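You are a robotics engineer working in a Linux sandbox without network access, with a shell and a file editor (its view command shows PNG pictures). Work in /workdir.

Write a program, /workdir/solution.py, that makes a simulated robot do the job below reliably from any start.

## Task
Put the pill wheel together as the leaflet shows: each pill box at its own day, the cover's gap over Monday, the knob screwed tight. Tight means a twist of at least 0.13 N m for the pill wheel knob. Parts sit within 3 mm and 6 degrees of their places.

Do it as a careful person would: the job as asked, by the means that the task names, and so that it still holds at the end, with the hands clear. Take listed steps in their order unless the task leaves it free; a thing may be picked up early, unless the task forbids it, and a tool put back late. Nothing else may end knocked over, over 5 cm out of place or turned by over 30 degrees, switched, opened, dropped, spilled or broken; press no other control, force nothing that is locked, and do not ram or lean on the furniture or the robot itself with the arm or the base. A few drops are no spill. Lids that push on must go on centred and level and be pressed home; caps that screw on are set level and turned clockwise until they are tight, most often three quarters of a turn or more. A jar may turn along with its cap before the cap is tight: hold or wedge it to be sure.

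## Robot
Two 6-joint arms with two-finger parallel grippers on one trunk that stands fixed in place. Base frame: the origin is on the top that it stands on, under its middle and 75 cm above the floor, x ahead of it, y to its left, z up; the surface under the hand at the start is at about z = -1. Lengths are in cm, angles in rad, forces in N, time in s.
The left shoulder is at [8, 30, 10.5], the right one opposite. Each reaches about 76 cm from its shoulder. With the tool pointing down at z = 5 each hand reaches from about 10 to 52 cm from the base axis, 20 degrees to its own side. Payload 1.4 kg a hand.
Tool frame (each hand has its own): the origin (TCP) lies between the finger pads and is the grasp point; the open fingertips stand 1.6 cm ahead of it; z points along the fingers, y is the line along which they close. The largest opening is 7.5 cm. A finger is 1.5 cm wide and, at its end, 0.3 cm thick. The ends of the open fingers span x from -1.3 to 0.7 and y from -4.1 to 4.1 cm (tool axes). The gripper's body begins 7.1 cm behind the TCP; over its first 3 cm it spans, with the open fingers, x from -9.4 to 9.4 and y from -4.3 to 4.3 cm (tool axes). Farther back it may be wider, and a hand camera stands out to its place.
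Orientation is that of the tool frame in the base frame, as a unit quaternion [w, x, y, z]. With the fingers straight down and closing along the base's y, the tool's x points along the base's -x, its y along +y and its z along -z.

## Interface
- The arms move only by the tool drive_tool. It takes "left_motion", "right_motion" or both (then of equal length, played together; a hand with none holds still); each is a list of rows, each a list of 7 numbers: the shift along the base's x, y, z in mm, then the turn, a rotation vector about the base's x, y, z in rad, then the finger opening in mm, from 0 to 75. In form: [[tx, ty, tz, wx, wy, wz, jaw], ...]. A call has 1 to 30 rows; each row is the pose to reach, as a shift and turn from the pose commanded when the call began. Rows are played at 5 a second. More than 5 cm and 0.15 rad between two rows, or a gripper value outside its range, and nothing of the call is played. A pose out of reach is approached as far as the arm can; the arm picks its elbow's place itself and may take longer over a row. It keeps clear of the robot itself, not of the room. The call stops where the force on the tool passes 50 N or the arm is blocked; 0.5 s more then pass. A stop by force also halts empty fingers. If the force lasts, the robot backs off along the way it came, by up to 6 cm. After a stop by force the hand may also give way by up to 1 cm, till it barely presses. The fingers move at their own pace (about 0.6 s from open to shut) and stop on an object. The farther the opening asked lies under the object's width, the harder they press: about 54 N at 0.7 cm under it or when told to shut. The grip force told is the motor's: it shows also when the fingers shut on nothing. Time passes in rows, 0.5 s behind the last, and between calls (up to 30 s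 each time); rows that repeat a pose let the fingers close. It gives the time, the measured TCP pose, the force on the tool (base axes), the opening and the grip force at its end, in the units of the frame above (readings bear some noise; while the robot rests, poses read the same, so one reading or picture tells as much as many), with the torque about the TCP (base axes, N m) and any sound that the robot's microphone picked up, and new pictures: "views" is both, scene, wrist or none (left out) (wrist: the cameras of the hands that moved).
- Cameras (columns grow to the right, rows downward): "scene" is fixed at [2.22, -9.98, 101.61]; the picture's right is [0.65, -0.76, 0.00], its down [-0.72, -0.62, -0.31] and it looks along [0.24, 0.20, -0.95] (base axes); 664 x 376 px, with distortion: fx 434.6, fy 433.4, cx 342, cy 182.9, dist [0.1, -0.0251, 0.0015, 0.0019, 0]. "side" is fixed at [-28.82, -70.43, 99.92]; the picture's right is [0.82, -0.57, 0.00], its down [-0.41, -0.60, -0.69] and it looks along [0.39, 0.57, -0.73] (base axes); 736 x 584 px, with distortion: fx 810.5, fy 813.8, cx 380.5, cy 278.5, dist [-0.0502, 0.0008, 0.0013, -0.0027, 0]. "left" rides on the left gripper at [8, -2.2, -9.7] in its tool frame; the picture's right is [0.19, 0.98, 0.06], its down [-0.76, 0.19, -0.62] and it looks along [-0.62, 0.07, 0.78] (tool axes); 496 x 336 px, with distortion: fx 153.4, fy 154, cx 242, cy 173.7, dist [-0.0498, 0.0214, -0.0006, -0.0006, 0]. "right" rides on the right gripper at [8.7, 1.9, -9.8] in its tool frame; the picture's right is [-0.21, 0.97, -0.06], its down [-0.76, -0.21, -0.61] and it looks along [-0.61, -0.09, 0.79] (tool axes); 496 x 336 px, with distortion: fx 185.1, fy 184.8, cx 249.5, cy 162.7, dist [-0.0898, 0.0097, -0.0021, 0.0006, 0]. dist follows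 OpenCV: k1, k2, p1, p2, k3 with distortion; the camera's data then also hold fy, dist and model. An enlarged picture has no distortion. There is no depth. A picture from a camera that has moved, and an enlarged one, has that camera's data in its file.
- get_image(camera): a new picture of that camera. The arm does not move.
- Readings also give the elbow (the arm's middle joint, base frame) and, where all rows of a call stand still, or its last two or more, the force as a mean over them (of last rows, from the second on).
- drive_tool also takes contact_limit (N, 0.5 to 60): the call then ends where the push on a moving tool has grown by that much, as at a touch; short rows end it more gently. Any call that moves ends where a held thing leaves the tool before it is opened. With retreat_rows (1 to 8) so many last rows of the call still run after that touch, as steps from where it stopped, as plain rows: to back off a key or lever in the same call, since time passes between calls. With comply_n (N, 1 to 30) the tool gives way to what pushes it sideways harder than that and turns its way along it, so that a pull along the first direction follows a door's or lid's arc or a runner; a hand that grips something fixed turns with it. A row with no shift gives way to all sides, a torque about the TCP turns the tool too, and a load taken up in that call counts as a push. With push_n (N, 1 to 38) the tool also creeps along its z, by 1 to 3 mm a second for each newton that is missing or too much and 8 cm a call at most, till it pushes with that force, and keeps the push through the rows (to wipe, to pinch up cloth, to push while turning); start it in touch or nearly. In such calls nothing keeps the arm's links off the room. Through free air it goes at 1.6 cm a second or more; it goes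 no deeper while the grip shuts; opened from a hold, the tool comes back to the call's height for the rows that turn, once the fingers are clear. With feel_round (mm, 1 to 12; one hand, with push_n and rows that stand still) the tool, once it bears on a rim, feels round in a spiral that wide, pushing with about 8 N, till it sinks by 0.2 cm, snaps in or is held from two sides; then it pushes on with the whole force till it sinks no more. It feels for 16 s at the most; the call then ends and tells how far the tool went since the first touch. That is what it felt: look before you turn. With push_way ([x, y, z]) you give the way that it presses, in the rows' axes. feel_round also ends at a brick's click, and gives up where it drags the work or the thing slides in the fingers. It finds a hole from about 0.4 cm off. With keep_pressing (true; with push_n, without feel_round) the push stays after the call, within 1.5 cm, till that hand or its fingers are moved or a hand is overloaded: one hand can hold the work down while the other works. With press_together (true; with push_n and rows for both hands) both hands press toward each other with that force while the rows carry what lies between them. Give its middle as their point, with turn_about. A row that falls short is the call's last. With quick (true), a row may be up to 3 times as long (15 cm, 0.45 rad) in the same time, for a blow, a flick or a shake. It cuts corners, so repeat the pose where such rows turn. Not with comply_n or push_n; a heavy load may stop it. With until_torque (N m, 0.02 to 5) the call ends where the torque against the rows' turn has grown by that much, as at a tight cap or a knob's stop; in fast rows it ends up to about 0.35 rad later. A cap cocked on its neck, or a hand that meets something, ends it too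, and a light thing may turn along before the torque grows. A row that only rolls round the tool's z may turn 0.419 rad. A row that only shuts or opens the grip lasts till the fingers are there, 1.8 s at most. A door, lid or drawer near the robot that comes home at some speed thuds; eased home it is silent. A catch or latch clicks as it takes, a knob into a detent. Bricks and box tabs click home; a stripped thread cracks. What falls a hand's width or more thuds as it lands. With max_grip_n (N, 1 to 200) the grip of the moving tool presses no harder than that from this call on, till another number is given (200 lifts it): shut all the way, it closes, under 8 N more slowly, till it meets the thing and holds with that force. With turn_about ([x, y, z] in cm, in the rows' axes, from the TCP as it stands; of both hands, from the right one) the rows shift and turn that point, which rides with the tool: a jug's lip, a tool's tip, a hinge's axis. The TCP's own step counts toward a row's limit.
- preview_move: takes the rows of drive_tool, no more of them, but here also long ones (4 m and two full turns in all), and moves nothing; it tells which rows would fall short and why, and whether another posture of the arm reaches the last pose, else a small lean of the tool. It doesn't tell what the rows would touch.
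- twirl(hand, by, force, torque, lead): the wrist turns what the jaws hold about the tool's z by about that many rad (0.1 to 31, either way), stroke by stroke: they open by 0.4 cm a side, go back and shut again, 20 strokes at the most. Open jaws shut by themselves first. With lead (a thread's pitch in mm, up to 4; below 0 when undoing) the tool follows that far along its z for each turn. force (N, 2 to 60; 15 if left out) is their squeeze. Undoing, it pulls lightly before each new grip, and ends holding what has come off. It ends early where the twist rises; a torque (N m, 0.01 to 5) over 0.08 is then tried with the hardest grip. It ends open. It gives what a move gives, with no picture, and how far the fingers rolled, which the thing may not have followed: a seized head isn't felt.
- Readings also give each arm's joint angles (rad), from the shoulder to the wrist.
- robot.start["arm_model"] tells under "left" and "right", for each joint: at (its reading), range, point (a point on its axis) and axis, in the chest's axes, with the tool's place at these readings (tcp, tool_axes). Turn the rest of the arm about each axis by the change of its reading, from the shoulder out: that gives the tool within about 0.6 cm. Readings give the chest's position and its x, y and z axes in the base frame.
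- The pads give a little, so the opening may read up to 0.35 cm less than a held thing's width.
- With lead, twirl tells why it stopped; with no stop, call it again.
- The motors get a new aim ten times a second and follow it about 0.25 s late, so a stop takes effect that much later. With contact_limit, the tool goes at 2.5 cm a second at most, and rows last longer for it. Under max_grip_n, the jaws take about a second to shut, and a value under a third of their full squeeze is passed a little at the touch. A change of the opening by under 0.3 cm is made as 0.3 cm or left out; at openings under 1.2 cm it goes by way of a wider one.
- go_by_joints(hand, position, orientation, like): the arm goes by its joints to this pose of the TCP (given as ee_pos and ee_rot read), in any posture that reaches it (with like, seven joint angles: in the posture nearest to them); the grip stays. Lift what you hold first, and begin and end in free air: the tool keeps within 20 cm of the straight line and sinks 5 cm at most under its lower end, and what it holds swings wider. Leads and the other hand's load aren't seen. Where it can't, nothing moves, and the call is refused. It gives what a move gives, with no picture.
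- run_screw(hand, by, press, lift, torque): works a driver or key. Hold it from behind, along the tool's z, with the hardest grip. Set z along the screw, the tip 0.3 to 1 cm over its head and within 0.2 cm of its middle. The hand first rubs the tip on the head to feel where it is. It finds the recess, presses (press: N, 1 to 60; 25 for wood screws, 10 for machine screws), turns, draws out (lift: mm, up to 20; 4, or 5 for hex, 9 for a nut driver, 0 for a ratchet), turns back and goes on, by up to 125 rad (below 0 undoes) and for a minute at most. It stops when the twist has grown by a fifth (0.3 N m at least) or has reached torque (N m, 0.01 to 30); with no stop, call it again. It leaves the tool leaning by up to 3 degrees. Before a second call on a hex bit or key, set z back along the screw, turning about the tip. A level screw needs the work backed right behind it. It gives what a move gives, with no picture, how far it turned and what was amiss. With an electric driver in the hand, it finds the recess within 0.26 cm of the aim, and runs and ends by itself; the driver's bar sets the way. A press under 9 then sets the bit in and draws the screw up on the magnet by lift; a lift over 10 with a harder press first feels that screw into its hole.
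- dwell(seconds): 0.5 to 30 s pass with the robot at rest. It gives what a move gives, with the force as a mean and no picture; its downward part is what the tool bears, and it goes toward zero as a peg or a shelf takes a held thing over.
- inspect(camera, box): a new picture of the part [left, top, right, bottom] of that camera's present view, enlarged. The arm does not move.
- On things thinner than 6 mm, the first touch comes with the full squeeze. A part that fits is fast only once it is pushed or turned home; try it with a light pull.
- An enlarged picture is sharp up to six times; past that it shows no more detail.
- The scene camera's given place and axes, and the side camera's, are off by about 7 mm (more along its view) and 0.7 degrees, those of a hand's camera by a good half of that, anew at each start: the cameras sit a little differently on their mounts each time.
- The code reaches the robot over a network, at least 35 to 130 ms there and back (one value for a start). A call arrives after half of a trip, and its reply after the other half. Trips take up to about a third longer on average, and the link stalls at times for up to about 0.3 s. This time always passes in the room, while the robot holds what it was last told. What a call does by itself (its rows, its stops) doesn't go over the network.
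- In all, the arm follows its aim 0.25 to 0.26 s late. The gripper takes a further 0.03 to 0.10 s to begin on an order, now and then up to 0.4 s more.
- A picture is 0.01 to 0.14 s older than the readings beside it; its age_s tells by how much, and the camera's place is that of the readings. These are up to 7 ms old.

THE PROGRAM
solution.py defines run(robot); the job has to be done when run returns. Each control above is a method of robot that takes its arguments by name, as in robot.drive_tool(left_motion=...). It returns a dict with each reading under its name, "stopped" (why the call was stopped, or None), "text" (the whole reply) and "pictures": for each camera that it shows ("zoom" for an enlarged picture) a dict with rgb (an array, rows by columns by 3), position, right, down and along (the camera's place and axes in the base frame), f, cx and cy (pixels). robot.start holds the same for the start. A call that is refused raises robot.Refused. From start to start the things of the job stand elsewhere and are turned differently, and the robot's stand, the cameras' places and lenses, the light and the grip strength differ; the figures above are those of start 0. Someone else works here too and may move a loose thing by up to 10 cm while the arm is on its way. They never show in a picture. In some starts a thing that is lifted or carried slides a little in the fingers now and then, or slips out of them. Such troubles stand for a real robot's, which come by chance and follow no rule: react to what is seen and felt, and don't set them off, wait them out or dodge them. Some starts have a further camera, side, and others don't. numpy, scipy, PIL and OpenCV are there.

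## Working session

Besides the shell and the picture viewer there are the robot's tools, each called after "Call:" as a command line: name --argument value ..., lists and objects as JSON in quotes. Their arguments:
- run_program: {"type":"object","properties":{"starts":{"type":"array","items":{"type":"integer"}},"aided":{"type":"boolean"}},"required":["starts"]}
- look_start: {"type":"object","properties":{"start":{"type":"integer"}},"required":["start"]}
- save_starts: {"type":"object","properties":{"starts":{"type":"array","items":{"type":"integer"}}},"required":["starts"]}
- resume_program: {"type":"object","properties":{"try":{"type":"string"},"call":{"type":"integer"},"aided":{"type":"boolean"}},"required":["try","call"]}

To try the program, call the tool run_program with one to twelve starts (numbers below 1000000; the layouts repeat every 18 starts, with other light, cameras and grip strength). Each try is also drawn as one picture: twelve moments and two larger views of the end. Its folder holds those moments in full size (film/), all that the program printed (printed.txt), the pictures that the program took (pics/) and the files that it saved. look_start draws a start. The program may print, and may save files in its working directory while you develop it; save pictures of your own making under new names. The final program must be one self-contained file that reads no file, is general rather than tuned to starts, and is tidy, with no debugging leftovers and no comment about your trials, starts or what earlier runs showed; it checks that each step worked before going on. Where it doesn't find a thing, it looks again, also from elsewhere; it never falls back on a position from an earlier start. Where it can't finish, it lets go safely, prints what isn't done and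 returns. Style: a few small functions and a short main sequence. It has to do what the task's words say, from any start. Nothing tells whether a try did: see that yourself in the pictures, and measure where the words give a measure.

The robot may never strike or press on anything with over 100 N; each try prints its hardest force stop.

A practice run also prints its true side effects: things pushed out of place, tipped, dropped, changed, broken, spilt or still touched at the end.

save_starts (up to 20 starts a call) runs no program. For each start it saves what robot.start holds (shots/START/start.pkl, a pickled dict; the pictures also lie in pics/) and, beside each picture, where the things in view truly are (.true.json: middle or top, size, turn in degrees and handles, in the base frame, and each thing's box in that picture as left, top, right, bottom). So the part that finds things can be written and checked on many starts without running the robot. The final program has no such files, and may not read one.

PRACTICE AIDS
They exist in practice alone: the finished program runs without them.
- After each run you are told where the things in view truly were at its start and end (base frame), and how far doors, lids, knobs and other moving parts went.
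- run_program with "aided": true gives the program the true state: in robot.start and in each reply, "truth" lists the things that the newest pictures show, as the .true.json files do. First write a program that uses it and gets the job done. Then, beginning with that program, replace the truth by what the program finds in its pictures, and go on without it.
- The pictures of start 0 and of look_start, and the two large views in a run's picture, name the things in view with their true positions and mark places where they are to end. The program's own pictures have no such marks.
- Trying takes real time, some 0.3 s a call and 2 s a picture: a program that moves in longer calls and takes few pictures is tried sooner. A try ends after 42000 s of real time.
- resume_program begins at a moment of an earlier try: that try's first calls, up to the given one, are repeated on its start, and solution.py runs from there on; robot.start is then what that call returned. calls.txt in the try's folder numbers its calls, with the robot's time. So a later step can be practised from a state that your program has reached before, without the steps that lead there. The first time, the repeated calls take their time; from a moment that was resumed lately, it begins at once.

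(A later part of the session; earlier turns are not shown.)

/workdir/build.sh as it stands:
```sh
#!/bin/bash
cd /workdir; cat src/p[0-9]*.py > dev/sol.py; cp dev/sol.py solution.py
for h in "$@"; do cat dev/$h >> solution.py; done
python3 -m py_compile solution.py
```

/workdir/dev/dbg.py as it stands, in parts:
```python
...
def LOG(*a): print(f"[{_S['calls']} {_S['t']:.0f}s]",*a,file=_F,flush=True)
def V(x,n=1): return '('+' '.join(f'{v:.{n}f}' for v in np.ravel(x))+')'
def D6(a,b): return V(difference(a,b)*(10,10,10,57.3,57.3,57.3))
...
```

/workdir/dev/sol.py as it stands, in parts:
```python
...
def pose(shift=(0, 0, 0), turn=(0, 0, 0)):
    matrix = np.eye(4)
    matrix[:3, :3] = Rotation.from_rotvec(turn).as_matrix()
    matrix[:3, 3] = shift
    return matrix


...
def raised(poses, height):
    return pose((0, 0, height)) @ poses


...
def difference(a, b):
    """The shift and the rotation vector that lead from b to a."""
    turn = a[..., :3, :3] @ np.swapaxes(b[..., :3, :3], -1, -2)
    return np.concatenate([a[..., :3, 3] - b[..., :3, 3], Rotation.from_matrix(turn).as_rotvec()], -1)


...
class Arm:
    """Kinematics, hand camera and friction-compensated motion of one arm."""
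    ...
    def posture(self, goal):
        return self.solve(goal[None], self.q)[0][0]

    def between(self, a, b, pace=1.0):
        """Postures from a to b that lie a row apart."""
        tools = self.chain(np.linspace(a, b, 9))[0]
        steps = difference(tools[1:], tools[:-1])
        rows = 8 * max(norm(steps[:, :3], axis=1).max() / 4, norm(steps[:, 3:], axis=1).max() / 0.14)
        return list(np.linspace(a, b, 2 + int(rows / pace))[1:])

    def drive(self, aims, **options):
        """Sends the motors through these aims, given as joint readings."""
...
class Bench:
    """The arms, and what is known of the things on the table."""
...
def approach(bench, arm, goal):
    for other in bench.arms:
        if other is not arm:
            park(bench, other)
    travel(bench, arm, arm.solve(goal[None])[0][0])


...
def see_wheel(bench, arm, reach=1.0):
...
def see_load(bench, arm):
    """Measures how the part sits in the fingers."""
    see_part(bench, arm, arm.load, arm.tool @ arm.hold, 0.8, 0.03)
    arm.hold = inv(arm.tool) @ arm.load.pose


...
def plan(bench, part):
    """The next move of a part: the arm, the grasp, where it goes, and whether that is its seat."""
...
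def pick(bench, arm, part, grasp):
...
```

```bash
cd /workdir && ls runs runs/008_start9 && wc runs/008_start9/log.txt && ls runs/008_start9/fit | wc -l && sed -n 1,110p runs/008_start9/log.txt | cut -c1-200
```

```text
runs:
002_start0
003_start0
004_start10
004_start12
004_start7
005_start0
006_start21
006_start3
006_start39
008_start9

runs/008_start9:
calls.txt
film
film.png
fit
log.txt
pics
printed.txt
solution.py
  172  2621 13231 runs/008_start9/log.txt
142
[11 18s] mount left 0.95 (5.6 -0.6 -0.1 0.0 -0.0 0.0)
[12 18s]   wheel 0.92 d (-8.4 -8.6 8.4 -2.3 1.9 -0.8)
[14 22s]   wheel 0.95 d (-2.3 -0.1 -3.9 0.2 0.2 0.1)
[16 25s]   wheel 0.92 d (0.3 0.7 -1.9 0.2 0.3 -0.2)
[18 29s]   wheel 0.93 d (3.2 0.9 3.2 -0.4 -0.3 0.3)
[23 46s] mount right 0.99 (-0.4 1.0 0.6 0.0 -0.0 -0.1)
[24 46s]   wheel 0.96 d (-2.4 -5.7 -2.5 -0.7 2.8 1.0)
[26 50s]   wheel 0.96 d (-4.3 3.1 3.4 0.9 -0.2 -0.1)
[28 53s]   wheel 0.95 d (1.3 4.0 -0.8 0.4 -0.5 0.1)
[30 57s]   wheel 0.96 d (1.6 -4.6 -0.0 -0.9 0.4 0.3)
[30 57s] calib ['(-1 3 8 -6 55 -7)', '(21 -3 6 -41 25 26)'] table (-0.48) dia (17.83) wheel (38.2 -11.4) (-82.6)
[30 57s] PLAN Monday box right from (34.3 0.1 -0.5) lean (0) w (3.9) to (33.6 -12.0 1.3) True
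[32 62s]   see Mon 0.79 d (3.9 7.0 -3.4 -0.2 1.1 1.1) z (-0.34)
[34 64s]   see Mon 0.81 d (1.3 -0.7 0.3 0.0 0.1 -0.0) z (-0.32)
[38 69s]   see Mon 0.99 d (-1.5 -1.0 0.6 -0.1 0.2 0.5) z (0.88)
[38 69s]   picked gap 3.85 grip 18.3 hold (0.5 0.1 -2.2 -0.3 -0.2 -0.5)
[40 72s]   see Mon 0.99 d (0.1 0.0 0.0 0.0 -0.2 -0.1) seat (-2.3 0.1 43.6 -0.1 0.1 -0.5)
[41 72s]   wheel 0.95 d (-0.8 -1.3 0.4 -0.0 -0.0 -0.1) load (-3.4 -0.9 43.3 -0.2 0.1 -0.4)
[47 79s]   see Mon 1.00 d (-0.1 0.1 -0.1 0.2 0.2 0.1) seat (0.5 0.1 11.4 -0.0 -0.2 0.1)
[48 79s]   wheel 0.92 d (-1.5 1.3 0.3 -0.1 0.2 0.4) load (-0.8 1.3 11.0 -0.1 -0.0 -0.3)
[55 87s]   see Mon 1.00 d (0.1 0.0 0.1 0.5 -0.3 -0.2) seat (0.7 0.5 11.7 -0.3 0.3 -0.2)
[56 87s]   wheel 0.94 d (-0.0 0.9 -0.3 0.1 0.1 0.2) load (0.8 1.2 12.0 -0.2 0.3 -0.3)
[63 95s]   see Mon 0.99 d (-0.0 -0.0 -0.0 -0.0 0.1 0.1) seat (0.3 -0.1 11.2 0.2 -0.1 0.0)
[64 95s]   wheel 0.95 d (0.6 -0.4 0.3 -0.0 -0.1 -0.2) load (0.8 -0.4 11.0 0.2 -0.3 0.3)
[70 102s]   see Mon 1.00 d (-0.0 -0.0 0.0 -0.1 0.1 0.0) seat (0.4 0.2 12.2 0.1 -0.2 0.2)
[71 102s]   wheel 0.94 d (0.3 -0.3 0.1 0.1 0.1 -0.0) load (0.6 -0.2 12.0 0.2 -0.1 0.2)
[73 103s]   see Mon 0.98 d (-0.1 0.2 -0.2 -0.5 0.5 0.5) seat (1.1 -0.2 2.7 0.3 -0.4 0.5)
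[74 103s]   wheel 0.94 d (-0.3 -0.5 -0.7 0.1 0.1 -0.2) load (0.7 -0.6 3.3 0.4 -0.4 0.6)
[77 107s]   wheel 0.86 d (-0.1 0.4 0.8 -0.1 -0.0 0.1)
[78 107s]   see Mon 0.99 d (-0.4 -0.4 -1.1 -2.3 0.6 -0.5) seat (0.5 0.4 -1.1 2.2 -0.9 -0.5)
[78 107s] PLAN Tuesday box left from (33.9 15.5 -0.5) lean (20) w (3.9) to (34.7 -8.2 1.4) True
[82 122s]   see Tue 0.99 d (4.5 9.5 -5.6 0.3 0.1 1.2) z (-0.56)
[84 123s]   see Tue 0.96 d (-0.7 0.2 -0.1 -0.1 0.3 -0.0) z (-0.57)
[88 129s]   see Tue 0.92 d (-0.1 -0.5 0.4 -0.1 -0.7 -0.8) z (0.96)
[88 129s]   picked gap 3.89 grip 18.7 hold (-0.3 -0.6 -0.7 0.6 -0.9 0.7)
[91 135s]   see Tue 0.90 d (0.4 0.2 0.2 0.6 -0.7 1.1) seat (0.1 0.4 47.2 -1.0 0.9 1.4)
[92 135s]   wheel 0.89 d (-3.4 0.1 -0.8 -0.1 0.2 -0.7) load (-2.3 -1.1 48.0 -1.2 0.9 2.0)
[98 142s]   see Tue 0.95 d (0.1 0.2 0.1 0.5 -0.2 -0.1) seat (-0.1 0.4 12.8 -0.6 -0.1 -0.2)
[99 142s]   wheel 0.88 d (1.7 0.8 0.3 -0.0 -0.2 0.2) load (0.5 1.9 12.6 -0.5 -0.3 -0.4)
[106 150s]   see Tue 0.98 d (0.1 0.2 0.1 0.1 -0.1 -0.0) seat (-1.1 0.3 15.0 0.0 0.3 -0.1)
[107 150s]   wheel 0.87 d (1.0 0.1 -0.5 -0.1 0.1 0.1) load (-0.4 1.1 15.5 -0.1 0.3 -0.2)
[114 158s]   see Tue 0.88 d (-0.1 -0.1 -0.1 -0.9 0.6 -0.6) seat (1.3 0.4 9.3 1.1 -0.1 -0.5)
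[115 158s]   wheel 0.86 d (-0.5 0.7 1.2 -0.0 0.0 0.1) load (0.5 0.4 8.1 1.1 -0.1 -0.6)
[122 166s]   see Tue 0.92 d (0.0 -0.1 0.0 0.8 -0.5 0.7) seat (0.9 -1.2 12.2 -0.9 -0.4 0.7)
[123 166s]   wheel 0.84 d (-1.9 -1.4 0.7 -0.0 -0.0 -0.3) load (0.5 -3.2 11.6 -0.9 -0.5 1.0)
[131 175s]   see Tue 0.98 d (0.4 0.5 0.2 -0.5 -0.0 0.7) seat (0.3 -0.2 1.0 0.3 0.3 0.6)
[132 175s]   wheel 0.86 d (-0.1 -0.3 -0.9 0.1 -0.0 -0.0) load (0.5 -0.5 1.8 0.4 0.3 0.7)
[135 179s]   wheel 0.83 d (0.2 0.4 -1.1 0.1 0.1 -0.0)
[136 179s]   see Tue 0.87 d (-0.7 -2.1 -1.7 0.2 0.2 -0.1) seat (-1.0 2.0 -1.7 0.0 -0.3 -0.1)
[136 179s] PLAN Wednesday box right from (38.0 -27.6 -0.5) lean (0) w (3.9) to (38.3 -6.7 1.2) True
[142 199s]   see Wed 1.00 d (8.1 2.7 -4.1 0.1 -0.3 0.7) z (-0.41)
[146 203s]   see Wed 0.93 d (0.0 0.3 -0.2 0.1 0.1 -0.4) z (-0.43)
[150 208s]   see Wed 0.97 d (-0.6 1.1 -0.4 -0.7 0.6 0.1) z (1.25)
[150 208s]   picked gap 3.89 grip 19.2 hold (-0.9 0.2 -0.3 -0.0 0.8 -0.1)
[152 213s]   see Wed 0.92 d (0.1 0.1 -0.1 0.5 -0.4 0.2) seat (1.2 -0.9 44.5 -0.2 -0.4 0.9)
[153 213s]   wheel 0.94 d (3.2 0.1 0.8 0.0 -0.2 0.7) load (0.8 1.5 43.6 0.0 -0.3 0.2)
[161 222s]   see Wed 0.91 d (-0.2 0.0 -0.1 0.1 1.6 -0.3) seat (-0.3 -0.2 12.3 1.7 -0.0 -0.5)
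[162 222s]   wheel 0.95 d (0.7 -0.2 0.6 0.3 -0.1 -0.2) load (-0.0 0.7 11.5 1.7 0.3 -0.3)
[168 229s]   see Wed 1.00 d (-0.2 -0.0 0.2 0.0 0.1 0.1) seat (-0.2 0.1 12.0 0.1 0.0 0.2)
[169 229s]   wheel 0.96 d (-1.0 1.1 -0.1 0.1 0.0 0.4) load (-1.2 -1.3 12.0 0.0 0.1 -0.3)
[176 236s]   see Wed 0.96 d (0.7 -0.1 -0.5 -0.3 0.2 -0.4) seat (0.1 -2.1 12.4 -0.0 0.2 -0.6)
[177 236s]   wheel 0.94 d (0.6 -1.3 -0.2 -0.0 0.1 -0.3) load (1.4 -1.0 12.5 -0.1 0.2 -0.3)
[179 238s]   see Wed 0.94 d (-0.6 0.1 0.5 0.3 -0.8 0.6) seat (-0.1 0.3 12.0 -0.7 -0.1 0.5)
[180 238s]   wheel 0.94 d (0.9 0.1 0.3 -0.0 -0.0 -0.2) load (-0.2 1.3 11.7 -0.7 -0.1 0.7)
[188 247s]   see Wed 1.00 d (0.2 0.1 0.0 -0.1 0.0 -0.8) seat (-0.1 0.7 -0.0 -0.0 0.3 -0.6)
[189 247s]   wheel 0.93 d (-1.1 -0.1 -0.4 -0.2 -0.1 0.2) load (-0.0 -0.6 0.6 0.1 0.1 -0.9)
[192 251s]   wheel 0.88 d (0.2 -0.2 0.4 0.2 0.0 -0.1)
[193 251s]   see Wed 0.99 d (-0.4 0.6 -0.5 0.3 0.6 -0.5) seat (0.5 0.5 -0.5 0.6 -0.2 -0.5)
[193 251s] PLAN Thursday box right from (26.4 -31.3 -0.5) lean (0) w (3.9) to (42.0 -8.9 1.4) True
[195 256s]   see Thu 0.97 d (8.4 2.0 -5.4 0.2 0.7 0.9) z (-0.54)
[197 258s]   see Thu 0.96 d (-0.2 1.1 0.4 0.1 0.2 0.2) z (-0.50)
[205 268s]   see Thu 0.99 d (-0.3 0.8 0.6 0.4 0.2 0.5) z (1.23)
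[205 268s]   picked gap 3.85 grip 18.5 hold (-0.2 0.1 -0.5 -0.3 0.3 -0.5)
[207 272s]   see Thu 1.00 d (-0.0 -0.0 0.1 -0.4 -0.0 -0.1) seat (0.7 1.1 43.7 -0.4 0.2 1.1)
[208 272s]   wheel 0.90 d (-0.8 0.6 -0.9 -0.3 -0.1 0.2) load (1.0 -0.2 44.7 -0.1 0.2 0.9)
[217 283s]   see Thu 0.98 d (0.3 -0.3 -0.5 0.3 0.2 -0.3) seat (-0.2 -0.7 12.4 0.3 0.1 -0.1)
[218 283s]   wheel 0.92 d (-0.3 -0.4 0.4 0.1 0.2 0.1) load (0.1 -0.5 12.1 0.1 -0.0 -0.3)
[220 285s]   see Thu 0.89 d (-0.2 0.3 0.3 0.1 0.0 0.1) seat (-2.7 0.5 6.5 0.3 0.2 0.3)
[221 285s]   wheel 0.93 d (0.0 0.6 -0.4 0.1 -0.1 -0.2) load (-3.0 0.2 6.8 0.3 0.3 0.5)
[224 288s]   wheel 0.83 d (0.2 0.1 0.7 0.1 -0.1 -0.0)
[225 288s]   see Thu 0.91 d (-4.5 -1.6 5.0 0.2 13.1 -0.8) seat (-4.6 1.1 5.0 7.3 10.8 -0.9)
[225 288s] PLAN Friday box right from (39.9 -44.6 -0.5) lean (10) w (3.9) to (42.5 -12.8 1.4) True
[227 294s]   see Fri 0.99 d (12.2 4.5 -4.8 -0.3 -0.3 0.6) z (-0.48)
[229 295s]   see Fri 0.99 d (0.0 1.0 0.3 -0.1 -0.1 0.4) z (-0.45)
[233 301s]   see Fri 0.93 d (-0.5 -0.2 0.6 0.4 0.9 0.4) z (1.45)
[233 301s]   picked gap 3.85 grip 18.3 hold (-0.1 -0.1 -2.2 -0.6 0.7 -0.4)
[235 305s]   see Fri 0.90 d (-0.3 -0.8 0.5 -0.5 -0.5 -0.6) seat (-1.4 -1.0 43.7 -0.2 -0.7 -0.9)
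[236 305s]   wheel 0.91 d (0.9 -0.4 -0.4 -0.1 0.3 -0.2) load (-2.6 -0.8 44.4 -0.1 -1.0 -0.7)
[242 312s]   see Fri 0.94 d (0.3 0.4 -0.4 0.5 -0.5 0.0) seat (0.3 0.0 11.2 0.5 -0.2 -0.0)
[243 312s]   wheel 0.85 d (0.4 -0.5 0.5 0.3 -0.2 -0.2) load (-0.2 0.6 10.6 0.2 -0.2 0.2)
[245 314s]   see Fri 0.83 d (0.3 0.4 -0.3 -0.4 0.4 0.2) seat (-1.5 -0.5 6.0 -0.6 0.2 0.3)
[246 314s]   wheel 0.80 d (-0.1 -0.1 -0.6 -0.1 -0.0 -0.1) load (-1.4 -0.4 6.5 -0.5 0.3 0.3)
[249 318s]   wheel 0.69 d (0.5 0.9 0.7 0.1 -0.1 0.1)
[250 318s]   see Fri 0.93 d (-2.3 -4.4 4.2 -7.4 7.2 0.5) seat (-0.8 -4.9 4.2 -9.3 4.5 0.4)
[250 318s] PLAN Saturday box right from (41.9 5.4 -0.5) lean (10) w (3.9) to (39.8 -15.8 1.3) True
[252 322s]   see Sat 0.86 d (4.7 8.5 -0.9 0.2 -0.1 0.3) z (-0.09)
[256 327s]   see Sat 1.00 d (-1.5 1.8 -0.7 0.5 0.1 0.2) z (-0.16)
[265 338s]   see Sat 0.87 d (1.2 -0.2 2.0 -0.3 -0.0 0.3) z (0.95)
[265 338s]   picked gap 3.85 grip 18.3 hold (3.4 0.2 1.7 -1.1 1.8 -0.1)
[267 343s]   see Sat 0.97 d (-1.2 -0.3 0.8 -0.7 0.9 -0.2) seat (-1.1 -4.1 44.3 -1.6 -0.3 0.6)
[268 343s]   wheel 0.94 d (0.0 -1.7 -1.7 -0.2 0.4 0.2) load (-2.7 -4.1 45.9 -1.1 -0.2 0.4)
[276 352s]   see Sat 0.88 d (0.2 0.4 -0.1 0.7 -0.9 0.4) seat (0.2 0.6 11.9 1.0 0.4 0.4)
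[277 352s]   wheel 0.80 d (-0.5 1.2 1.2 0.2 -0.2 0.2) load (1.5 0.6 10.8 0.7 0.3 0.2)
[284 360s]   see Sat 0.91 d (0.2 -0.1 -0.4 -0.1 0.4 -0.3) seat (-0.1 0.7 12.8 -0.4 0.2 -0.3)
[285 360s]   wheel 0.85 d (-0.2 0.8 -0.3 -0.1 -0.0 0.1) load (0.8 0.5 13.0 -0.4 0.3 -0.3)
[289 364s]   see Sat 0.86 d (0.2 -0.2 -0.2 -0.4 -0.5 -0.0) seat (0.0 0.2 12.5 0.4 -0.6 0.1)
[290 364s]   wheel 0.81 d (0.2 -1.5 -0.4 0.1 0.1 -0.1) load (-1.4 0.5 12.9 0.5 -0.7 0.2)
[297 372s]   see Sat 0.83 d (0.3 0.5 0.1 0.7 0.7 0.5) seat (-1.0 1.3 12.8 -0.2 1.1 0.5)
[298 372s]   wheel 0.81 d (0.0 1.6 0.8 0.2 -0.1 0.2) load (0.5 0.6 12.2 -0.4 1.0 0.3)
[306 381s]   see Sat 0.73 d (-0.3 -0.8 0.3 -1.6 -0.7 -0.6) seat (0.6 -0.3 3.0 0.1 -1.9 -0.6)
```

```bash
cd /workdir && sed -n 111,175p runs/008_start9/log.txt | cut -c1-200; ls runs/008_start9/fit | tail -40 | tr '\n' ' '
```

```text
[307 381s]   wheel 0.79 d (-0.8 -0.4 -0.6 -0.3 0.0 0.0) load (0.6 0.5 3.4 0.2 -1.6 -0.6)
[310 385s]   wheel 0.76 d (0.7 0.3 0.7 0.2 -0.3 -0.0)
[311 385s]   see Sat 0.96 d (-0.4 -0.3 0.1 -1.0 0.6 -0.3) seat (0.1 -0.5 0.1 -0.9 -0.7 -0.3)
[311 385s] PLAN Sunday box right from (19.9 -1.7 -0.5) lean (0) w (3.9) to (35.7 -15.4 1.3) True
[314 392s]   see Sun 0.71 d (4.4 2.3 -2.4 0.0 0.1 1.4) z (-0.24)
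[316 394s]   see Sun 0.72 d (0.5 -0.0 0.2 0.2 0.1 -0.3) z (-0.22)
[320 399s]   see Sun 0.88 d (-0.7 0.6 -0.4 0.3 0.0 0.3) z (1.60)
[320 399s]   picked gap 3.89 grip 18.8 hold (-0.2 -0.3 -0.4 0.2 0.2 -0.3)
[323 408s]   see Sun 0.86 d (0.4 -0.1 -0.3 0.1 -0.4 -0.1) seat (0.7 0.6 43.9 0.7 -0.2 -0.0)
[324 408s]   wheel 0.99 d (-0.4 -2.6 -1.2 -0.3 0.6 -0.3) load (-1.1 -0.6 44.7 1.0 0.4 0.3)
[328 412s]   see Sun 0.91 d (-0.7 0.7 0.8 0.4 0.6 -0.1) seat (-0.6 -1.5 13.7 -0.7 0.2 -0.2)
[329 412s]   wheel 1.00 d (-0.2 1.0 0.8 0.1 -0.1 0.0) load (0.1 -0.8 13.0 -0.7 0.0 -0.2)
[335 419s]   see Sun 0.91 d (-0.0 -0.0 -0.0 0.0 0.1 -0.0) seat (0.0 -0.0 12.2 -0.1 -0.2 0.1)
[336 419s]   wheel 0.99 d (-0.7 1.1 -0.3 0.1 -0.2 0.3) load (0.5 0.9 12.7 -0.2 -0.3 -0.2)
[338 421s]   see Sun 0.94 d (0.0 0.0 0.0 -0.0 -0.1 0.0) seat (0.0 0.4 12.1 0.1 0.1 -0.0)
[339 421s]   wheel 1.00 d (-0.1 0.4 0.4 0.1 -0.0 0.1) load (0.3 0.7 11.8 0.1 0.1 -0.1)
[341 422s]   see Sun 0.94 d (0.2 -0.0 -0.1 -0.2 -0.5 0.1) seat (-0.0 0.1 3.5 0.5 0.3 -0.0)
[342 422s]   wheel 0.96 d (-0.4 0.1 -0.6 -0.0 0.1 -0.0) load (-0.1 0.5 4.1 0.5 0.3 0.0)
[345 426s]   wheel 0.86 d (0.2 -0.1 0.7 -0.3 0.1 -0.1)
[346 426s]   see Sun 0.87 d (-0.2 0.0 -0.3 0.3 -0.2 0.1) seat (0.1 -0.2 -0.3 0.1 0.4 0.1)
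[346 426s] PLAN cover right from (21.6 -47.0 -0.5) lean (0) w (3.8) to (38.0 -11.3 4.5) True
[348 431s]   see cov 0.91 d (9.2 1.5 -3.1 -1.0 0.3 0.5) z (-0.31)
[350 433s]   see cov 0.92 d (0.2 0.5 -0.1 -0.0 0.1 0.3) z (-0.32)
[354 439s]   see cov 0.79 d (-0.9 0.3 0.3 0.1 0.2 0.4) z (1.47)
[354 439s]   picked gap 3.56 grip 18.7 hold (-1.3 0.1 -1.6 0.1 -0.2 -0.5)
[357 446s]   see cov 0.73 d (-0.1 0.1 -0.0 -0.0 -0.1 -0.0) seat (-0.4 -1.7 45.2 0.1 0.2 0.2)
[358 446s]   wheel 0.93 d (0.9 -2.6 -0.1 -0.2 0.2 -0.1) load (0.5 -4.2 45.3 -0.0 0.4 0.3)
[365 454s]   see cov 0.76 d (0.0 -0.0 -0.0 0.1 0.0 -0.1) seat (-0.6 0.6 33.3 -0.1 0.3 -0.2)
[366 454s]   wheel 0.88 d (0.6 1.1 -0.0 0.1 -0.4 -0.2) load (-0.5 1.5 33.3 0.0 -0.1 -0.0)
[371 459s]   see cov 0.74 d (-0.0 -0.0 -0.0 0.0 -0.0 -0.1) seat (-0.2 -0.1 33.5 -0.2 0.0 -0.1)
[372 459s]   wheel 0.88 d (-1.5 0.7 0.7 0.1 0.1 0.3) load (-1.5 0.6 32.8 -0.0 0.1 -0.4)
[379 467s]   see cov 0.74 d (-0.0 -0.0 0.0 0.0 -0.0 0.0) seat (-1.4 0.2 33.8 0.0 0.3 0.1)
[380 467s]   wheel 0.88 d (1.0 0.6 -0.0 -0.1 -0.3 0.2) load (-0.7 0.8 33.9 -0.1 0.0 -0.1)
[385 472s]   see cov 0.75 d (-0.0 0.0 0.0 0.0 0.0 0.0) seat (3.6 1.8 26.9 0.3 -0.8 0.1)
[386 472s]   wheel 0.88 d (-0.3 -0.0 -0.2 -0.0 0.2 0.0) load (3.5 1.9 27.1 0.4 -0.6 0.1)
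[388 474s]   see cov 0.76 d (0.0 0.0 0.0 -0.0 -0.0 -0.0) seat (3.9 1.4 26.0 -0.1 -0.2 -0.1)
[389 474s]   wheel 0.89 d (-0.8 0.4 -1.0 0.1 0.2 -0.2) load (3.4 1.8 27.0 0.1 -0.0 0.1)
[391 477s]   see cov 0.73 d (0.0 0.0 -0.0 -0.0 -0.0 0.0) seat (3.4 1.9 26.5 -0.4 1.1 0.2)
[392 477s]   wheel 0.89 d (-0.1 -0.1 -0.4 -0.1 0.0 0.1) load (3.3 1.9 26.8 -0.5 1.2 0.1)
[395 481s]   wheel 0.90 d (0.7 -1.0 1.1 0.0 -0.2 0.0)
[396 481s] SETBACK see_part the cover is not where it should be share 0.38
[396 481s] Traceback (most recent call last):
  File "solution.py", line 902, in run
    try: _run(_Rob(robot))
         ~~~~^^^^^^^^^^^^^
  File "solution.py", line 847, in run
    install(bench, part)
    ~~~~~~~^^^^^^^^^^^^^
  File "solution.py", line 838, in install
    {"box": seat_box, "cover": seat_cover, "knob": seat_knob}[part.kind](bench, arm, part, goal) if final else set_down(bench, arm, part, goal)
    ~~~~~~~~~~~~~~~~~~~~~~~~~~~~~~~~~~~~~~~~~~~~~~~~~~~~~~~~~~~~~~~~~~~~^^^^^^^^^^^^^^^^^^^^^^^^
  File "solution.py", line 818, in seat_cover
    see_part(bench, arm, cover, bench.wheel @ seat, lean=0.1)
    ~~~~~~~~^^^^^^^^^^^^^^^^^^^^^^^^^^^^^^^^^^^^^^^^^^^^^^^^^
  File "solution.py", line 881, in f
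    try: o=g(*a,**k)
           ~^^^^^^^^
  File "solution.py", line 595, in see_part
    raise Setback(f"the {part.name} is not where it should be")
<run_path>.Setback: the cover is not where it should be

[396 481s] END real 481
320.jpg 323.jpg 324.jpg 328.jpg 329.jpg 335.jpg 336.jpg 338.jpg 339.jpg 341.jpg 342.jpg 345.jpg 346.jpg 348.jpg 350.jpg 354.jpg 357.jpg 358.jpg 365.jpg 366.jpg 371.jpg 372.jpg 379.jpg 380.jpg 385.jpg 386.jpg 388.jpg 389.jpg 391.jpg 392.jpg 395.jpg 396.jpg state030.pkl state078.pkl state136.pkl state193.pkl state225.pkl state250.pkl state311.pkl state346.pkl 
```

```bash
cd /workdir && cat > dev/mkresume.py <<'EOF'
import sys,base64,zlib
b=base64.b64encode(zlib.compress(open(sys.argv[1],'rb').read())).decode()
open('/workdir/dev/resume.py','w').write(f'''
import base64 as _b64, zlib as _zl
_ST=_pk.loads(_zl.decompress(_b64.b64decode("{b}")))
def _restore(robot):
    robot.start={{**_ST['start'],'pictures':{{c:{{**p,'rgb':np.zeros(p['rgb'],np.uint8)}} for c,p in _ST['pics'].items()}}}}
    b=Bench(robot); vars(b).update(_ST['bench']); _S['calls']=_ST['calls']
    for p,d in zip(b.parts,_ST['parts']): vars(p).update(d)
    for a,d,l in zip(b.arms,_ST['arms'],_ST['loads']):
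        vars(a).update(d); a.load=next((p for p in b.parts if p.name==l),None)
    return b
_run=lambda robot: _go(_restore(robot))
''')
EOF
cat >> dev/dbg.py <<'EOF'
_J=open('joints.txt','w'); _drive=Arm.drive
def _dr(s,aims,**k):
    r=s.reading
    try: return _drive(s,aims,**k)
    finally: print(_S['calls'],s.name[0],len(aims),'moved',V((s.reading-r)*1000),'lead',V((s.aim-s.reading)*1000),'F',V(s.reply[s.name+'_wrist_force']),V(s.reply[s.name+'_torque'],2),file=_J,flush=True)
Arm.drive=_dr
EOF
cat > dev/e1.py <<'EOF'
def _step(arm,goal):
    target=arm.posture(goal)-arm.bias; r=arm.reading; way=target-r
    lead=np.where(abs(way)<0.0006,arm.aim-target,np.where(way>0,arm.lag[1],arm.lag[0]))
    n=max(2,len(arm.between(r,target,0.1)))
    aims=[r+way*t+lead for t in np.linspace(0,1,n+1)]
    arm.drive(aims+aims[-1:]*2)
    e=arm.aim-arm.reading; m=arm.reading-r
    up=(way>=0.0006); dn=(way<=-0.0006)
    arm.lag[1,up]=e[up]; arm.lag[0,dn]=e[dn]
    LOG('   step err',D6(arm.tool,goal),'way',V(way*1000))
def _go(b):
    part=b.boxes[3]
    arm,grasp,goal,final=plan(b,part); LOG(V(arm.lag*1000))
    pick(b,arm,part,grasp)
    seat=b.seat(part)
    approach(b,arm,b.wheel@raised(seat,4.5)@inv(arm.hold))
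    see_load(b,arm); see_wheel(b,arm)
    for rep in range(3):
        for h in (3.9,3.2,2.6,2.1,1.7,1.4,1.1,0.9):
            _step(arm,b.wheel@raised(seat,h)@inv(arm.hold)); see_wheel(b,arm)
        _step(arm,b.wheel@raised(seat,4.5)@pose((0.2*(rep-1),0.2*(1-2*(rep%2)),0))@inv(arm.hold)); see_wheel(b,arm)
    for i in range(3): arm.drive([arm.aim]*10)
EOF
python3 dev/mkresume.py runs/008_start9/fit/state193.pkl && ./build.sh dbg.py resume.py e1.py; sed -n 190,197p runs/008_start9/calls.txt | cut -c1-150
```

```text
190 249.3 s drive_tool
191 251.2 s drive_tool
192 251.2 s inspect
193 251.5 s inspect
194 255.9 s drive_tool
195 256.0 s inspect
196 257.7 s drive_tool
197 257.9 s inspect
```

Call:
resume_program --try "008_start9" --call 193

```text
start 9: the program ran to its end; ended at 336 s after 72 calls; force stops 0; side effects: pw thursday is still touched; picture: runs/009_start9/film.png
truly, at the start (base frame, cm): pill wheel base middle [37.5, -11.9, 3.3], turned -83.0 degrees; monday pill box middle [34.3, 0.1, 1.1], turned 172.0 degrees; tuesday pill box middle [33.9, 15.5, 1.1], turned -74.0 degrees; wednesday pill box middle [38.0, -27.6, 1.1], turned 142.0 degrees; thursday pill box middle [26.4, -31.3, 1.1], turned 89.0 degrees; friday pill box middle [39.9, -44.6, 1.1], turned -75.0 degrees; saturday pill box middle [41.9, 5.4, 1.1], turned -10.0 degrees; sunday pill box middle [19.9, -1.7, 1.1], turned 88.0 degrees; pill wheel cover middle [21.4, -47.3, 0.3], turned 54.0 degrees; pill wheel knob middle [27.8, 15.1, 0.5], turned 131.0 degrees; coaster middle [62.5, 27.3, -0.3], turned -71.0 degrees; pill wheel leaflet middle [60.3, -8.6, 12.7], turned -97.0 degrees; medicine box middle [61.7, -55.9, 0.7], turned -102.0 degrees
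truly, at the end (base frame, cm): pill wheel base middle [37.5, -11.9, 3.3], turned -83.0 degrees; monday pill box middle [32.8, -12.5, 2.7], turned -173.0 degrees; tuesday pill box middle [34.1, -8.6, 2.7], turned 135.0 degrees; wednesday pill box middle [37.9, -7.2, 2.7], turned 84.0 degrees; thursday pill box middle [41.4, -9.3, 7.1], turned 32.0 degrees; friday pill box middle [39.9, -44.6, 1.1], turned -75.0 degrees; saturday pill box middle [41.9, 5.4, 1.1], turned -10.0 degrees; sunday pill box middle [19.9, -1.7, 1.1], turned 88.0 degrees; pill wheel cover middle [21.4, -47.3, 0.3], turned 54.0 degrees; pill wheel knob middle [27.8, 15.1, 0.5], turned 131.0 degrees; pill wheel leaflet middle [60.3, -8.6, 12.7], turned -97.0 degrees; coaster middle [62.5, 27.3, -0.3], turned -71.0 degrees
```

```bash
cd /workdir && grep -v see runs/009_start9/log.txt | sed 's/^\[[0-9]* [0-9]*s\] *//' | cut -c1-130 | head -60; cut -d F -f1 runs/009_start9/joints.txt | tail -32
```

```text
PLAN Thursday box right from (26.4 -31.3 -0.5) lean (0) w (3.9) to (42.0 -8.9 1.4) True
(-8.4 -34.4 -16.4 -18.1 -12.3 -12.5 0.3 14.0 23.1 8.3 9.7 9.3)
picked gap 3.89 grip 19.2 hold (-1.4 0.1 -0.6 -0.4 0.2 -0.4)
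wheel 0.88 d (-0.3 0.7 -1.0 -0.2 -0.1 0.1) load (-0.0 0.2 45.1 0.2 0.0 1.1)
step err (1.0 0.8 0.6 0.2 -0.2 0.4) way (0.7 -4.4 30.5 -27.4 2.8 19.1)
wheel 0.90 d (0.1 -0.0 0.5 -0.0 -0.1 0.1) load (1.5 0.1 39.0 0.2 -0.2 0.3)
step err (-0.5 -0.8 -1.4 -0.2 0.3 -0.3) way (1.0 -3.1 32.4 -26.4 3.6 5.6)
wheel 0.90 d (-0.4 0.3 0.1 0.1 0.1 0.1) load (-0.9 -0.8 30.5 -0.1 0.4 -0.4)
step err (-0.5 -0.3 1.4 0.1 -0.2 -0.3) way (0.8 -1.4 20.2 -24.9 -3.1 -6.4)
wheel 0.92 d (-0.2 0.6 -0.1 0.2 -0.0 0.0) load (-0.5 -0.6 27.4 -0.2 -0.1 -0.4)
step err (-0.7 -0.5 -0.3 0.0 -0.3 0.3) way (0.3 8.4 12.5 -18.3 -3.0 -6.0)
wheel 0.94 d (-0.1 -0.1 -0.4 -0.1 0.1 -0.0) load (-0.6 -0.1 21.2 -0.1 -0.3 0.4)
step err (-1.0 0.3 -0.4 0.0 0.3 0.2) way (-0.2 10.2 0.6 -4.8 -1.2 6.0)
wheel 0.93 d (-0.3 -0.0 -0.1 -0.0 0.1 0.1) load (-0.6 0.8 16.8 0.1 0.1 0.2)
step err (0.9 -1.8 2.9 -0.2 0.0 -0.4) way (-0.6 0.8 9.6 -13.0 2.0 2.0)
wheel 0.94 d (1.6 -2.1 0.0 -0.1 -0.1 -0.4) load (-0.5 0.8 16.8 0.1 0.2 -0.0)
step err (1.8 1.5 1.1 0.4 -0.4 0.1) way (-1.3 1.7 20.2 -25.0 0.9 -1.3)
wheel 0.93 d (-0.3 -0.2 -0.0 0.0 0.0 0.0) load (3.1 0.3 12.1 0.1 -0.6 0.1)
step err (0.1 0.2 -1.5 0.1 -0.0 -0.1) way (-0.3 0.1 12.1 -2.3 2.9 1.3)
wheel 0.95 d (0.3 -0.3 -0.0 -0.1 -0.1 -0.1) load (0.1 0.6 7.5 0.1 -0.1 0.1)
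step err (1.0 0.9 -1.0 -0.1 0.0 0.3) way (3.5 -21.0 -116.0 137.7 2.6 4.8)
wheel 0.89 d (-1.0 1.5 1.2 -0.1 -0.0 0.2) load (-0.7 0.1 42.9 0.0 0.1 0.1)
step err (0.1 -0.1 0.2 -0.0 -0.0 -0.1) way (0.3 1.9 12.3 -15.1 0.5 2.2)
wheel 0.89 d (0.3 0.4 -1.1 0.1 0.0 0.1) load (-0.4 -0.4 40.3 -0.2 0.0 -0.2)
step err (0.2 0.5 1.0 0.0 -0.0 -0.0) way (-0.3 3.7 27.6 -31.0 -2.9 -3.5)
wheel 0.90 d (-0.7 0.8 -0.2 0.1 0.1 0.0) load (0.5 -0.7 33.2 -0.1 -0.1 -0.0)
step err (-1.1 -1.4 -2.0 -0.3 0.2 -0.0) way (0.4 0.9 27.6 -27.0 -2.2 -0.4)
wheel 0.91 d (0.0 -0.3 0.6 0.0 0.1 -0.1) load (-1.8 -0.3 23.5 -0.2 0.3 0.0)
step err (-0.1 -0.2 1.7 -0.2 -0.1 0.2) way (-0.5 3.1 5.5 -13.0 -3.7 -0.3)
wheel 0.92 d (0.2 0.3 -0.0 0.0 -0.0 0.2) load (-0.5 -0.5 22.7 -0.2 0.1 0.0)
step err (0.7 1.0 -0.3 0.2 -0.1 -0.2) way (0.1 3.4 17.8 -21.7 -2.8 0.1)
wheel 0.93 d (-0.5 -0.3 -0.1 -0.0 -0.0 -0.2) load (1.8 0.6 16.8 0.2 -0.2 0.0)
step err (-0.8 -1.0 3.1 0.2 -0.4 0.0) way (-0.3 -3.0 15.4 -9.8 3.5 -0.1)
wheel 0.92 d (0.8 -1.0 0.4 -0.2 -0.1 0.0) load (-1.1 0.7 16.8 0.1 -0.5 0.0)
step err (0.3 0.9 2.9 0.4 -0.5 -0.0) way (0.2 16.5 -3.6 -5.4 3.0 0.2)
wheel 0.95 d (0.2 0.5 -0.6 0.1 -0.1 -0.0) load (0.8 0.4 14.4 -0.0 -0.5 0.0)
step err (0.4 -1.7 0.1 -0.2 0.3 0.0) way (-0.7 9.6 6.4 -7.7 1.0 -0.7)
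wheel 0.91 d (0.5 -1.6 0.1 -0.1 0.1 -0.1) load (-0.4 0.1 9.1 0.1 0.2 0.1)
step err (-0.3 0.5 -5.8 -0.4 0.2 0.3) way (-4.7 -10.1 -126.5 133.7 0.6 -2.3)
wheel 0.87 d (0.5 -0.6 0.8 0.0 -0.1 -0.1) load (-0.2 -0.8 38.4 -0.1 0.5 0.4)
step err (0.9 0.9 0.2 0.1 0.0 0.1) way (0.1 -11.8 16.7 -13.6 -3.7 7.1)
wheel 0.90 d (-0.6 1.3 -0.5 0.3 0.2 0.0) load (1.1 -0.8 39.7 -0.3 -0.0 0.1)
step err (-0.6 0.2 -0.0 0.2 -0.1 -0.2) way (-0.4 -3.9 37.4 -32.7 -4.5 1.9)
wheel 0.90 d (0.2 -0.1 0.1 0.0 -0.1 -0.1) load (-0.3 0.7 31.8 0.1 -0.1 -0.1)
step err (1.1 0.6 0.2 -0.1 -0.0 -0.0) way (-0.0 5.7 13.4 -17.4 2.9 -1.8)
wheel 0.91 d (0.2 -0.8 -0.6 -0.3 -0.0 0.1) load (1.4 0.4 26.9 0.2 -0.1 -0.1)
step err (-1.2 -0.4 -2.1 0.1 0.4 -0.1) way (0.6 -1.4 25.0 -21.6 4.1 -1.3)
wheel 0.92 d (0.4 -0.2 0.6 0.1 -0.1 -0.0) load (-1.6 0.8 18.2 0.2 0.4 -0.1)
step err (0.6 0.4 0.9 0.1 -0.1 -0.1) way (0.2 -0.4 4.8 -11.6 3.2 -1.6)
wheel 0.91 d (-0.3 0.0 -0.1 0.0 0.0 0.0) load (1.0 -0.2 18.0 -0.0 -0.1 -0.1)
step err (-0.7 -0.4 -1.4 -0.1 0.2 0.1) way (0.2 0.7 14.9 -13.1 0.2 -1.8)
wheel 0.94 d (-0.3 -0.1 -0.6 -0.0 0.2 0.1) load (-0.7 -0.0 13.4 -0.1 0.1 0.0)
step err (0.5 0.7 1.4 0.2 -0.2 0.0) way (-0.3 1.9 6.6 -10.4 -1.5 0.1)
wheel 0.93 d (-0.1 0.7 0.2 0.2 -0.0 -0.0) load (0.7 -0.2 12.2 -0.1 -0.2 0.0)
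step err (-0.7 -0.4 -0.3 0.0 -0.1 -0.1) way (-0.1 3.2 7.8 -6.8 -0.9 0.4)
wheel 0.92 d (-0.2 0.1 0.2 -0.0 0.0 -0.2) load (-0.7 -0.1 8.6 -0.0 -0.1 0.0)
step err (-0.6 -1.2 -2.1 -0.2 0.4 0.0) way (4.9 2.6 -148.7 147.9 -0.6 5.5)
wheel 0.89 d (-0.8 1.1 0.1 -0.0 0.1 0.2) load (0.5 -0.1 42.9 -0.0 0.3 -0.2)
END real 295
204 r 4 moved (-4.1 -36.5 -35.5 56.2 -2.9 0.1) lead (2.1 -17.3 -23.3 15.5 1.1 -1.0) 
206 r 15 moved (477.4 610.9 -991.3 381.2 0.5 1457.4) lead (2.5 9.2 15.1 -9.1 11.7 10.9) 
209 r 5 moved (0.5 -2.2 25.2 -28.8 0.4 12.3) lead (4.5 -31.6 21.2 -11.9 11.1 14.7) 
211 r 5 moved (0.1 -1.0 34.7 -24.7 4.3 10.8) lead (5.4 -33.7 18.9 -13.6 10.4 9.5) 
213 r 5 moved (0.7 -9.9 28.0 -28.4 -2.9 -1.0) lead (5.5 -25.2 11.1 -10.1 -12.6 -15.2) 
215 r 5 moved (0.8 1.8 24.0 -27.2 -1.1 -10.8) lead (4.7 18.0 -0.3 -1.2 -14.5 -10.3) 
217 r 5 moved (0.3 12.8 -1.5 -0.5 -4.3 2.8) lead (4.4 15.4 1.2 -5.5 -11.5 12.7) 
219 r 5 moved (-4.5 0.5 -1.7 0.3 4.4 4.5) lead (-4.5 15.7 11.0 -18.8 8.1 10.2) 
221 r 5 moved (-1.3 1.1 17.0 -31.2 -2.5 -3.8) lead (-4.5 16.4 14.2 -12.6 11.5 -7.8) 
223 r 5 moved (-0.4 0.3 18.1 -9.6 1.7 2.2) lead (-4.1 16.1 8.2 -5.3 12.7 9.4) 
225 r 13 moved (5.1 -12.8 -125.3 139.9 3.9 0.7) lead (3.9 -33.4 -9.6 5.2 11.3 13.6) 
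227 r 5 moved (0.3 1.4 12.0 -14.7 1.5 3.1) lead (3.6 16.8 8.5 -5.7 9.8 12.7) 
229 r 6 moved (0.8 4.4 22.5 -27.2 -2.8 -2.0) lead (2.8 16.1 13.6 -9.5 -11.7 -9.3) 
231 r 5 moved (-0.4 0.5 35.7 -29.0 0.5 -0.5) lead (3.3 16.5 5.5 -7.5 -14.4 -8.8) 
233 r 5 moved (0.3 2.4 -0.8 -6.0 -0.8 -2.4) lead (3.0 17.2 11.8 -14.5 -17.3 -6.5) 
235 r 5 moved (0.5 4.5 17.5 -25.5 -5.3 3.1) lead (2.5 16.1 12.0 -10.7 -14.7 -9.6) 
237 r 5 moved (-1.7 -17.5 25.8 -13.5 3.6 -1.6) lead (4.2 -18.9 1.7 -7.0 11.3 -8.0) 
239 r 5 moved (0.8 7.4 -0.4 -9.8 0.3 0.8) lead (3.4 25.3 -12.8 -2.6 14.0 -8.9) 
241 r 5 moved (-4.6 14.4 -1.6 1.7 1.2 -4.8) lead (-0.6 20.4 9.7 -12.0 13.7 -5.3) 
243 r 13 moved (-1.4 -2.3 -116.7 122.5 5.4 -4.1) lead (-3.8 -26.7 -22.6 16.4 9.0 -3.5) 
245 r 5 moved (0.7 -6.3 7.2 -10.0 -4.7 5.1) lead (-4.5 -32.2 19.2 -15.6 -13.7 14.6) 
247 r 5 moved (-0.5 -9.7 47.2 -39.8 -6.9 4.9) lead (-4.0 -26.3 9.4 -8.5 -11.3 11.7) 
249 r 5 moved (0.5 11.3 3.5 -12.9 4.1 -0.4) lead (-4.6 14.8 19.3 -13.0 7.8 -4.9) 
251 r 5 moved (-0.5 -1.0 33.4 -25.2 0.5 -0.6) lead (-4.1 -26.7 10.9 -9.4 11.4 -5.6) 
253 r 5 moved (0.1 -0.7 1.6 -10.5 2.6 0.3) lead (-4.2 -26.0 14.0 -10.5 12.0 -7.5) 
255 r 5 moved (0.3 3.1 16.5 -12.4 0.6 -4.2) lead (-4.5 12.5 12.4 -11.1 11.4 -5.1) 
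257 r 5 moved (-0.2 -1.2 6.1 -12.4 -3.3 -0.2) lead (-4.3 15.5 12.9 -9.1 -9.4 -4.9) 
259 r 5 moved (-0.1 -1.8 16.7 -12.1 -0.4 2.6) lead (-4.3 20.5 4.0 -3.8 -9.9 -7.5) 
261 r 13 moved (3.3 6.6 -146.7 150.0 0.0 3.2) lead (5.5 16.4 -24.6 14.3 -10.5 14.0) 
263 r 10 moved (0.1 -0.4 0.7 -0.3 -0.0 0.1) lead (5.4 16.8 -25.3 14.6 -10.5 13.9) 
264 r 10 moved (0.0 0.0 0.0 0.0 0.0 0.0) lead (5.4 16.8 -25.3 14.6 -10.5 13.9) 
265 r 10 moved (0.0 0.0 0.0 0.0 0.0 0.0) lead (5.4 16.8 -25.3 14.6 -10.5 13.9) 
```

```bash
cd /workdir && cat > dev/e1.py <<'EOF'
def _stroke(arm,goal,n,back=0):
    target=arm.posture(goal)-arm.bias; r=arm.reading; way=target-r
    lead=np.where(abs(way)<0.0008,arm.lag.mean(0),np.where(way>0,arm.lag[1],arm.lag[0]))
    aims=[r+way*t+lead for t in np.linspace(0,1,n+1)[1:]]
    arm.drive(aims+aims[-1:]*2)
    return difference(arm.tool,goal)[:3]*10,(arm.aim-arm.reading)*1000,way
def _go(b):
    arm=b.arms[1]; rng=np.random.default_rng(0)
    arm.lag=np.array([[-4.5,-27,-22,-10,-12,-8],[4.5,16,11,13,12,12]])/1000
    for spot in ((40,-30),(28,-30),(52,-30)):
        base=pose((*spot,7),(0,np.pi,0))
        approach(b,arm,raised(base,1.5))
        for h,n in((0.7,1),(1.5,1),(1.5,2),(1.5,4),(3,2),(3,4)):
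            E=[];L=[]
            for i in range(8):
                _stroke(arm,pose((*rng.normal(0,.15,2),h))@base,2)
                e,l,w=_stroke(arm,base,n);E.append(e);L.append(l)
            LOG(spot,h,n,'mean',V(np.mean(E,0)),'sd',V(np.std(E,0),2),'lead',V(np.mean(L,0)[1:4]),V(np.std(L,0)[1:4]),'way',V(w[1:4]*1000,0))
EOF
./build.sh dbg.py resume.py e1.py
```

```text
(no output)
```

Call:
resume_program --try "008_start9" --call 193

```text
start 9: the program ran to its end; ended at 679 s after 291 calls; force stops 0; side effects: none; picture: runs/010_start9/film.png
truly, at the start (base frame, cm): pill wheel base middle [37.5, -11.9, 3.3], turned -83.0 degrees; monday pill box middle [34.3, 0.1, 1.1], turned 172.0 degrees; tuesday pill box middle [33.9, 15.5, 1.1], turned -74.0 degrees; wednesday pill box middle [38.0, -27.6, 1.1], turned 142.0 degrees; thursday pill box middle [26.4, -31.3, 1.1], turned 89.0 degrees; friday pill box middle [39.9, -44.6, 1.1], turned -75.0 degrees; saturday pill box middle [41.9, 5.4, 1.1], turned -10.0 degrees; sunday pill box middle [19.9, -1.7, 1.1], turned 88.0 degrees; pill wheel cover middle [21.4, -47.3, 0.3], turned 54.0 degrees; pill wheel knob middle [27.8, 15.1, 0.5], turned 131.0 degrees; coaster middle [62.5, 27.3, -0.3], turned -71.0 degrees; pill wheel leaflet middle [60.3, -8.6, 12.7], turned -97.0 degrees; medicine box middle [61.7, -55.9, 0.7], turned -102.0 degrees
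truly, at the end (base frame, cm): pill wheel base middle [37.5, -11.9, 3.3], turned -83.0 degrees; monday pill box middle [32.8, -12.5, 2.7], turned -173.0 degrees; tuesday pill box middle [34.1, -8.6, 2.7], turned 135.0 degrees; wednesday pill box middle [37.9, -7.2, 2.7], turned 84.0 degrees; thursday pill box middle [26.4, -31.3, 1.1], turned 89.0 degrees; friday pill box middle [39.9, -44.6, 1.1], turned -75.0 degrees; saturday pill box middle [41.9, 5.4, 1.1], turned -10.0 degrees; sunday pill box middle [19.9, -1.7, 1.1], turned 88.0 degrees; pill wheel cover middle [21.4, -47.3, 0.3], turned 54.0 degrees; pill wheel knob middle [27.8, 15.1, 0.5], turned 131.0 degrees; pill wheel leaflet middle [63.7, -8.7, 12.7], turned -89.0 degrees; medicine box middle [61.7, -55.9, 0.7], turned -102.0 degrees
```

```bash
cd /workdir && cat $(ls -d runs/* | tail -1)/log.txt | sed 's/^\[[0-9]* [0-9]*s\] *//'
```

```text
(40, -30) 0.7 1 mean (-0.2 0.9 0.1) sd (1.24 0.27 0.85) lead (14.0 2.8 -6.6) (14.9 10.3 3.6) way (23 5 -23)
(40, -30) 1.5 1 mean (-1.1 -0.0 0.5) sd (0.81 0.61 0.88) lead (19.3 8.0 -11.6) (4.9 6.2 4.1) way (18 43 -56)
(40, -30) 1.5 2 mean (1.0 -0.0 0.5) sd (1.03 0.92 0.94) lead (-1.4 15.2 -10.5) (19.3 7.9 4.5) way (-3 68 -61)
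(40, -30) 1.5 4 mean (1.1 0.4 1.5) sd (0.63 0.65 0.31) lead (4.4 18.8 -14.3) (19.4 3.3 1.4) way (-8 77 -67)
(40, -30) 3 2 mean (0.4 0.4 0.4) sd (1.35 0.66 1.28) lead (1.9 13.8 -11.2) (17.5 7.5 5.9) way (16 114 -120)
(40, -30) 3 4 mean (0.7 0.2 0.9) sd (0.85 0.51 0.81) lead (15.6 15.4 -11.9) (4.2 5.4 3.3) way (22 106 -117)
(28, -30) 0.7 1 mean (-0.4 -0.1 -0.5) sd (1.16 0.46 0.71) lead (12.8 11.5 -11.9) (5.0 3.5 2.1) way (27 18 -31)
(28, -30) 1.5 1 mean (-1.0 0.1 -0.1) sd (0.84 0.72 0.59) lead (14.4 11.4 -14.3) (3.1 3.7 1.9) way (32 50 -67)
(28, -30) 1.5 2 mean (-0.3 0.8 -0.3) sd (1.12 0.63 0.77) lead (12.4 12.7 -12.8) (3.7 5.8 3.3) way (28 57 -71)
(28, -30) 1.5 4 mean (0.7 0.8 0.1) sd (0.43 0.19 0.75) lead (14.7 13.0 -9.2) (2.2 3.1 3.4) way (27 52 -67)
(28, -30) 3 2 mean (-0.1 0.5 -0.2) sd (0.60 0.65 1.71) lead (10.9 14.5 -13.9) (4.9 2.9 6.0) way (33 112 -128)
(28, -30) 3 4 mean (-0.1 0.8 -0.1) sd (0.96 0.37 0.66) lead (12.7 13.2 -12.6) (3.6 3.6 1.8) way (50 92 -120)
(52, -30) 0.7 1 mean (19.1 0.8 3.4) sd (0.97 0.41 3.01) lead (26.3 -14.9 7.1) (11.0 17.5 9.2) way (81 -111 9)
(52, -30) 1.5 1 mean (18.2 1.3 -0.2) sd (1.39 1.67 2.52) lead (24.9 -17.2 9.4) (13.6 23.5 13.2) way (120 -146 9)
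(52, -30) 1.5 2 mean (18.3 1.4 -1.7) sd (1.19 0.54 3.80) lead (16.0 4.2 -6.8) (11.0 18.6 9.8) way (33 -21 10)
(52, -30) 1.5 4 mean (18.3 1.5 -1.1) sd (1.35 0.32 4.45) lead (23.5 -16.1 6.7) (14.3 25.8 15.8) way (42 16 -7)
(52, -30) 3 2 mean (15.1 0.9 -3.4) sd (5.27 0.66 4.48) lead (27.7 -30.3 13.2) (17.1 32.0 18.7) way (95 -51 26)
(52, -30) 3 4 mean (17.6 0.6 1.5) sd (1.11 0.73 3.71) lead (30.7 -15.1 2.3) (15.7 32.3 17.3) way (65 25 -6)
END real 215
```

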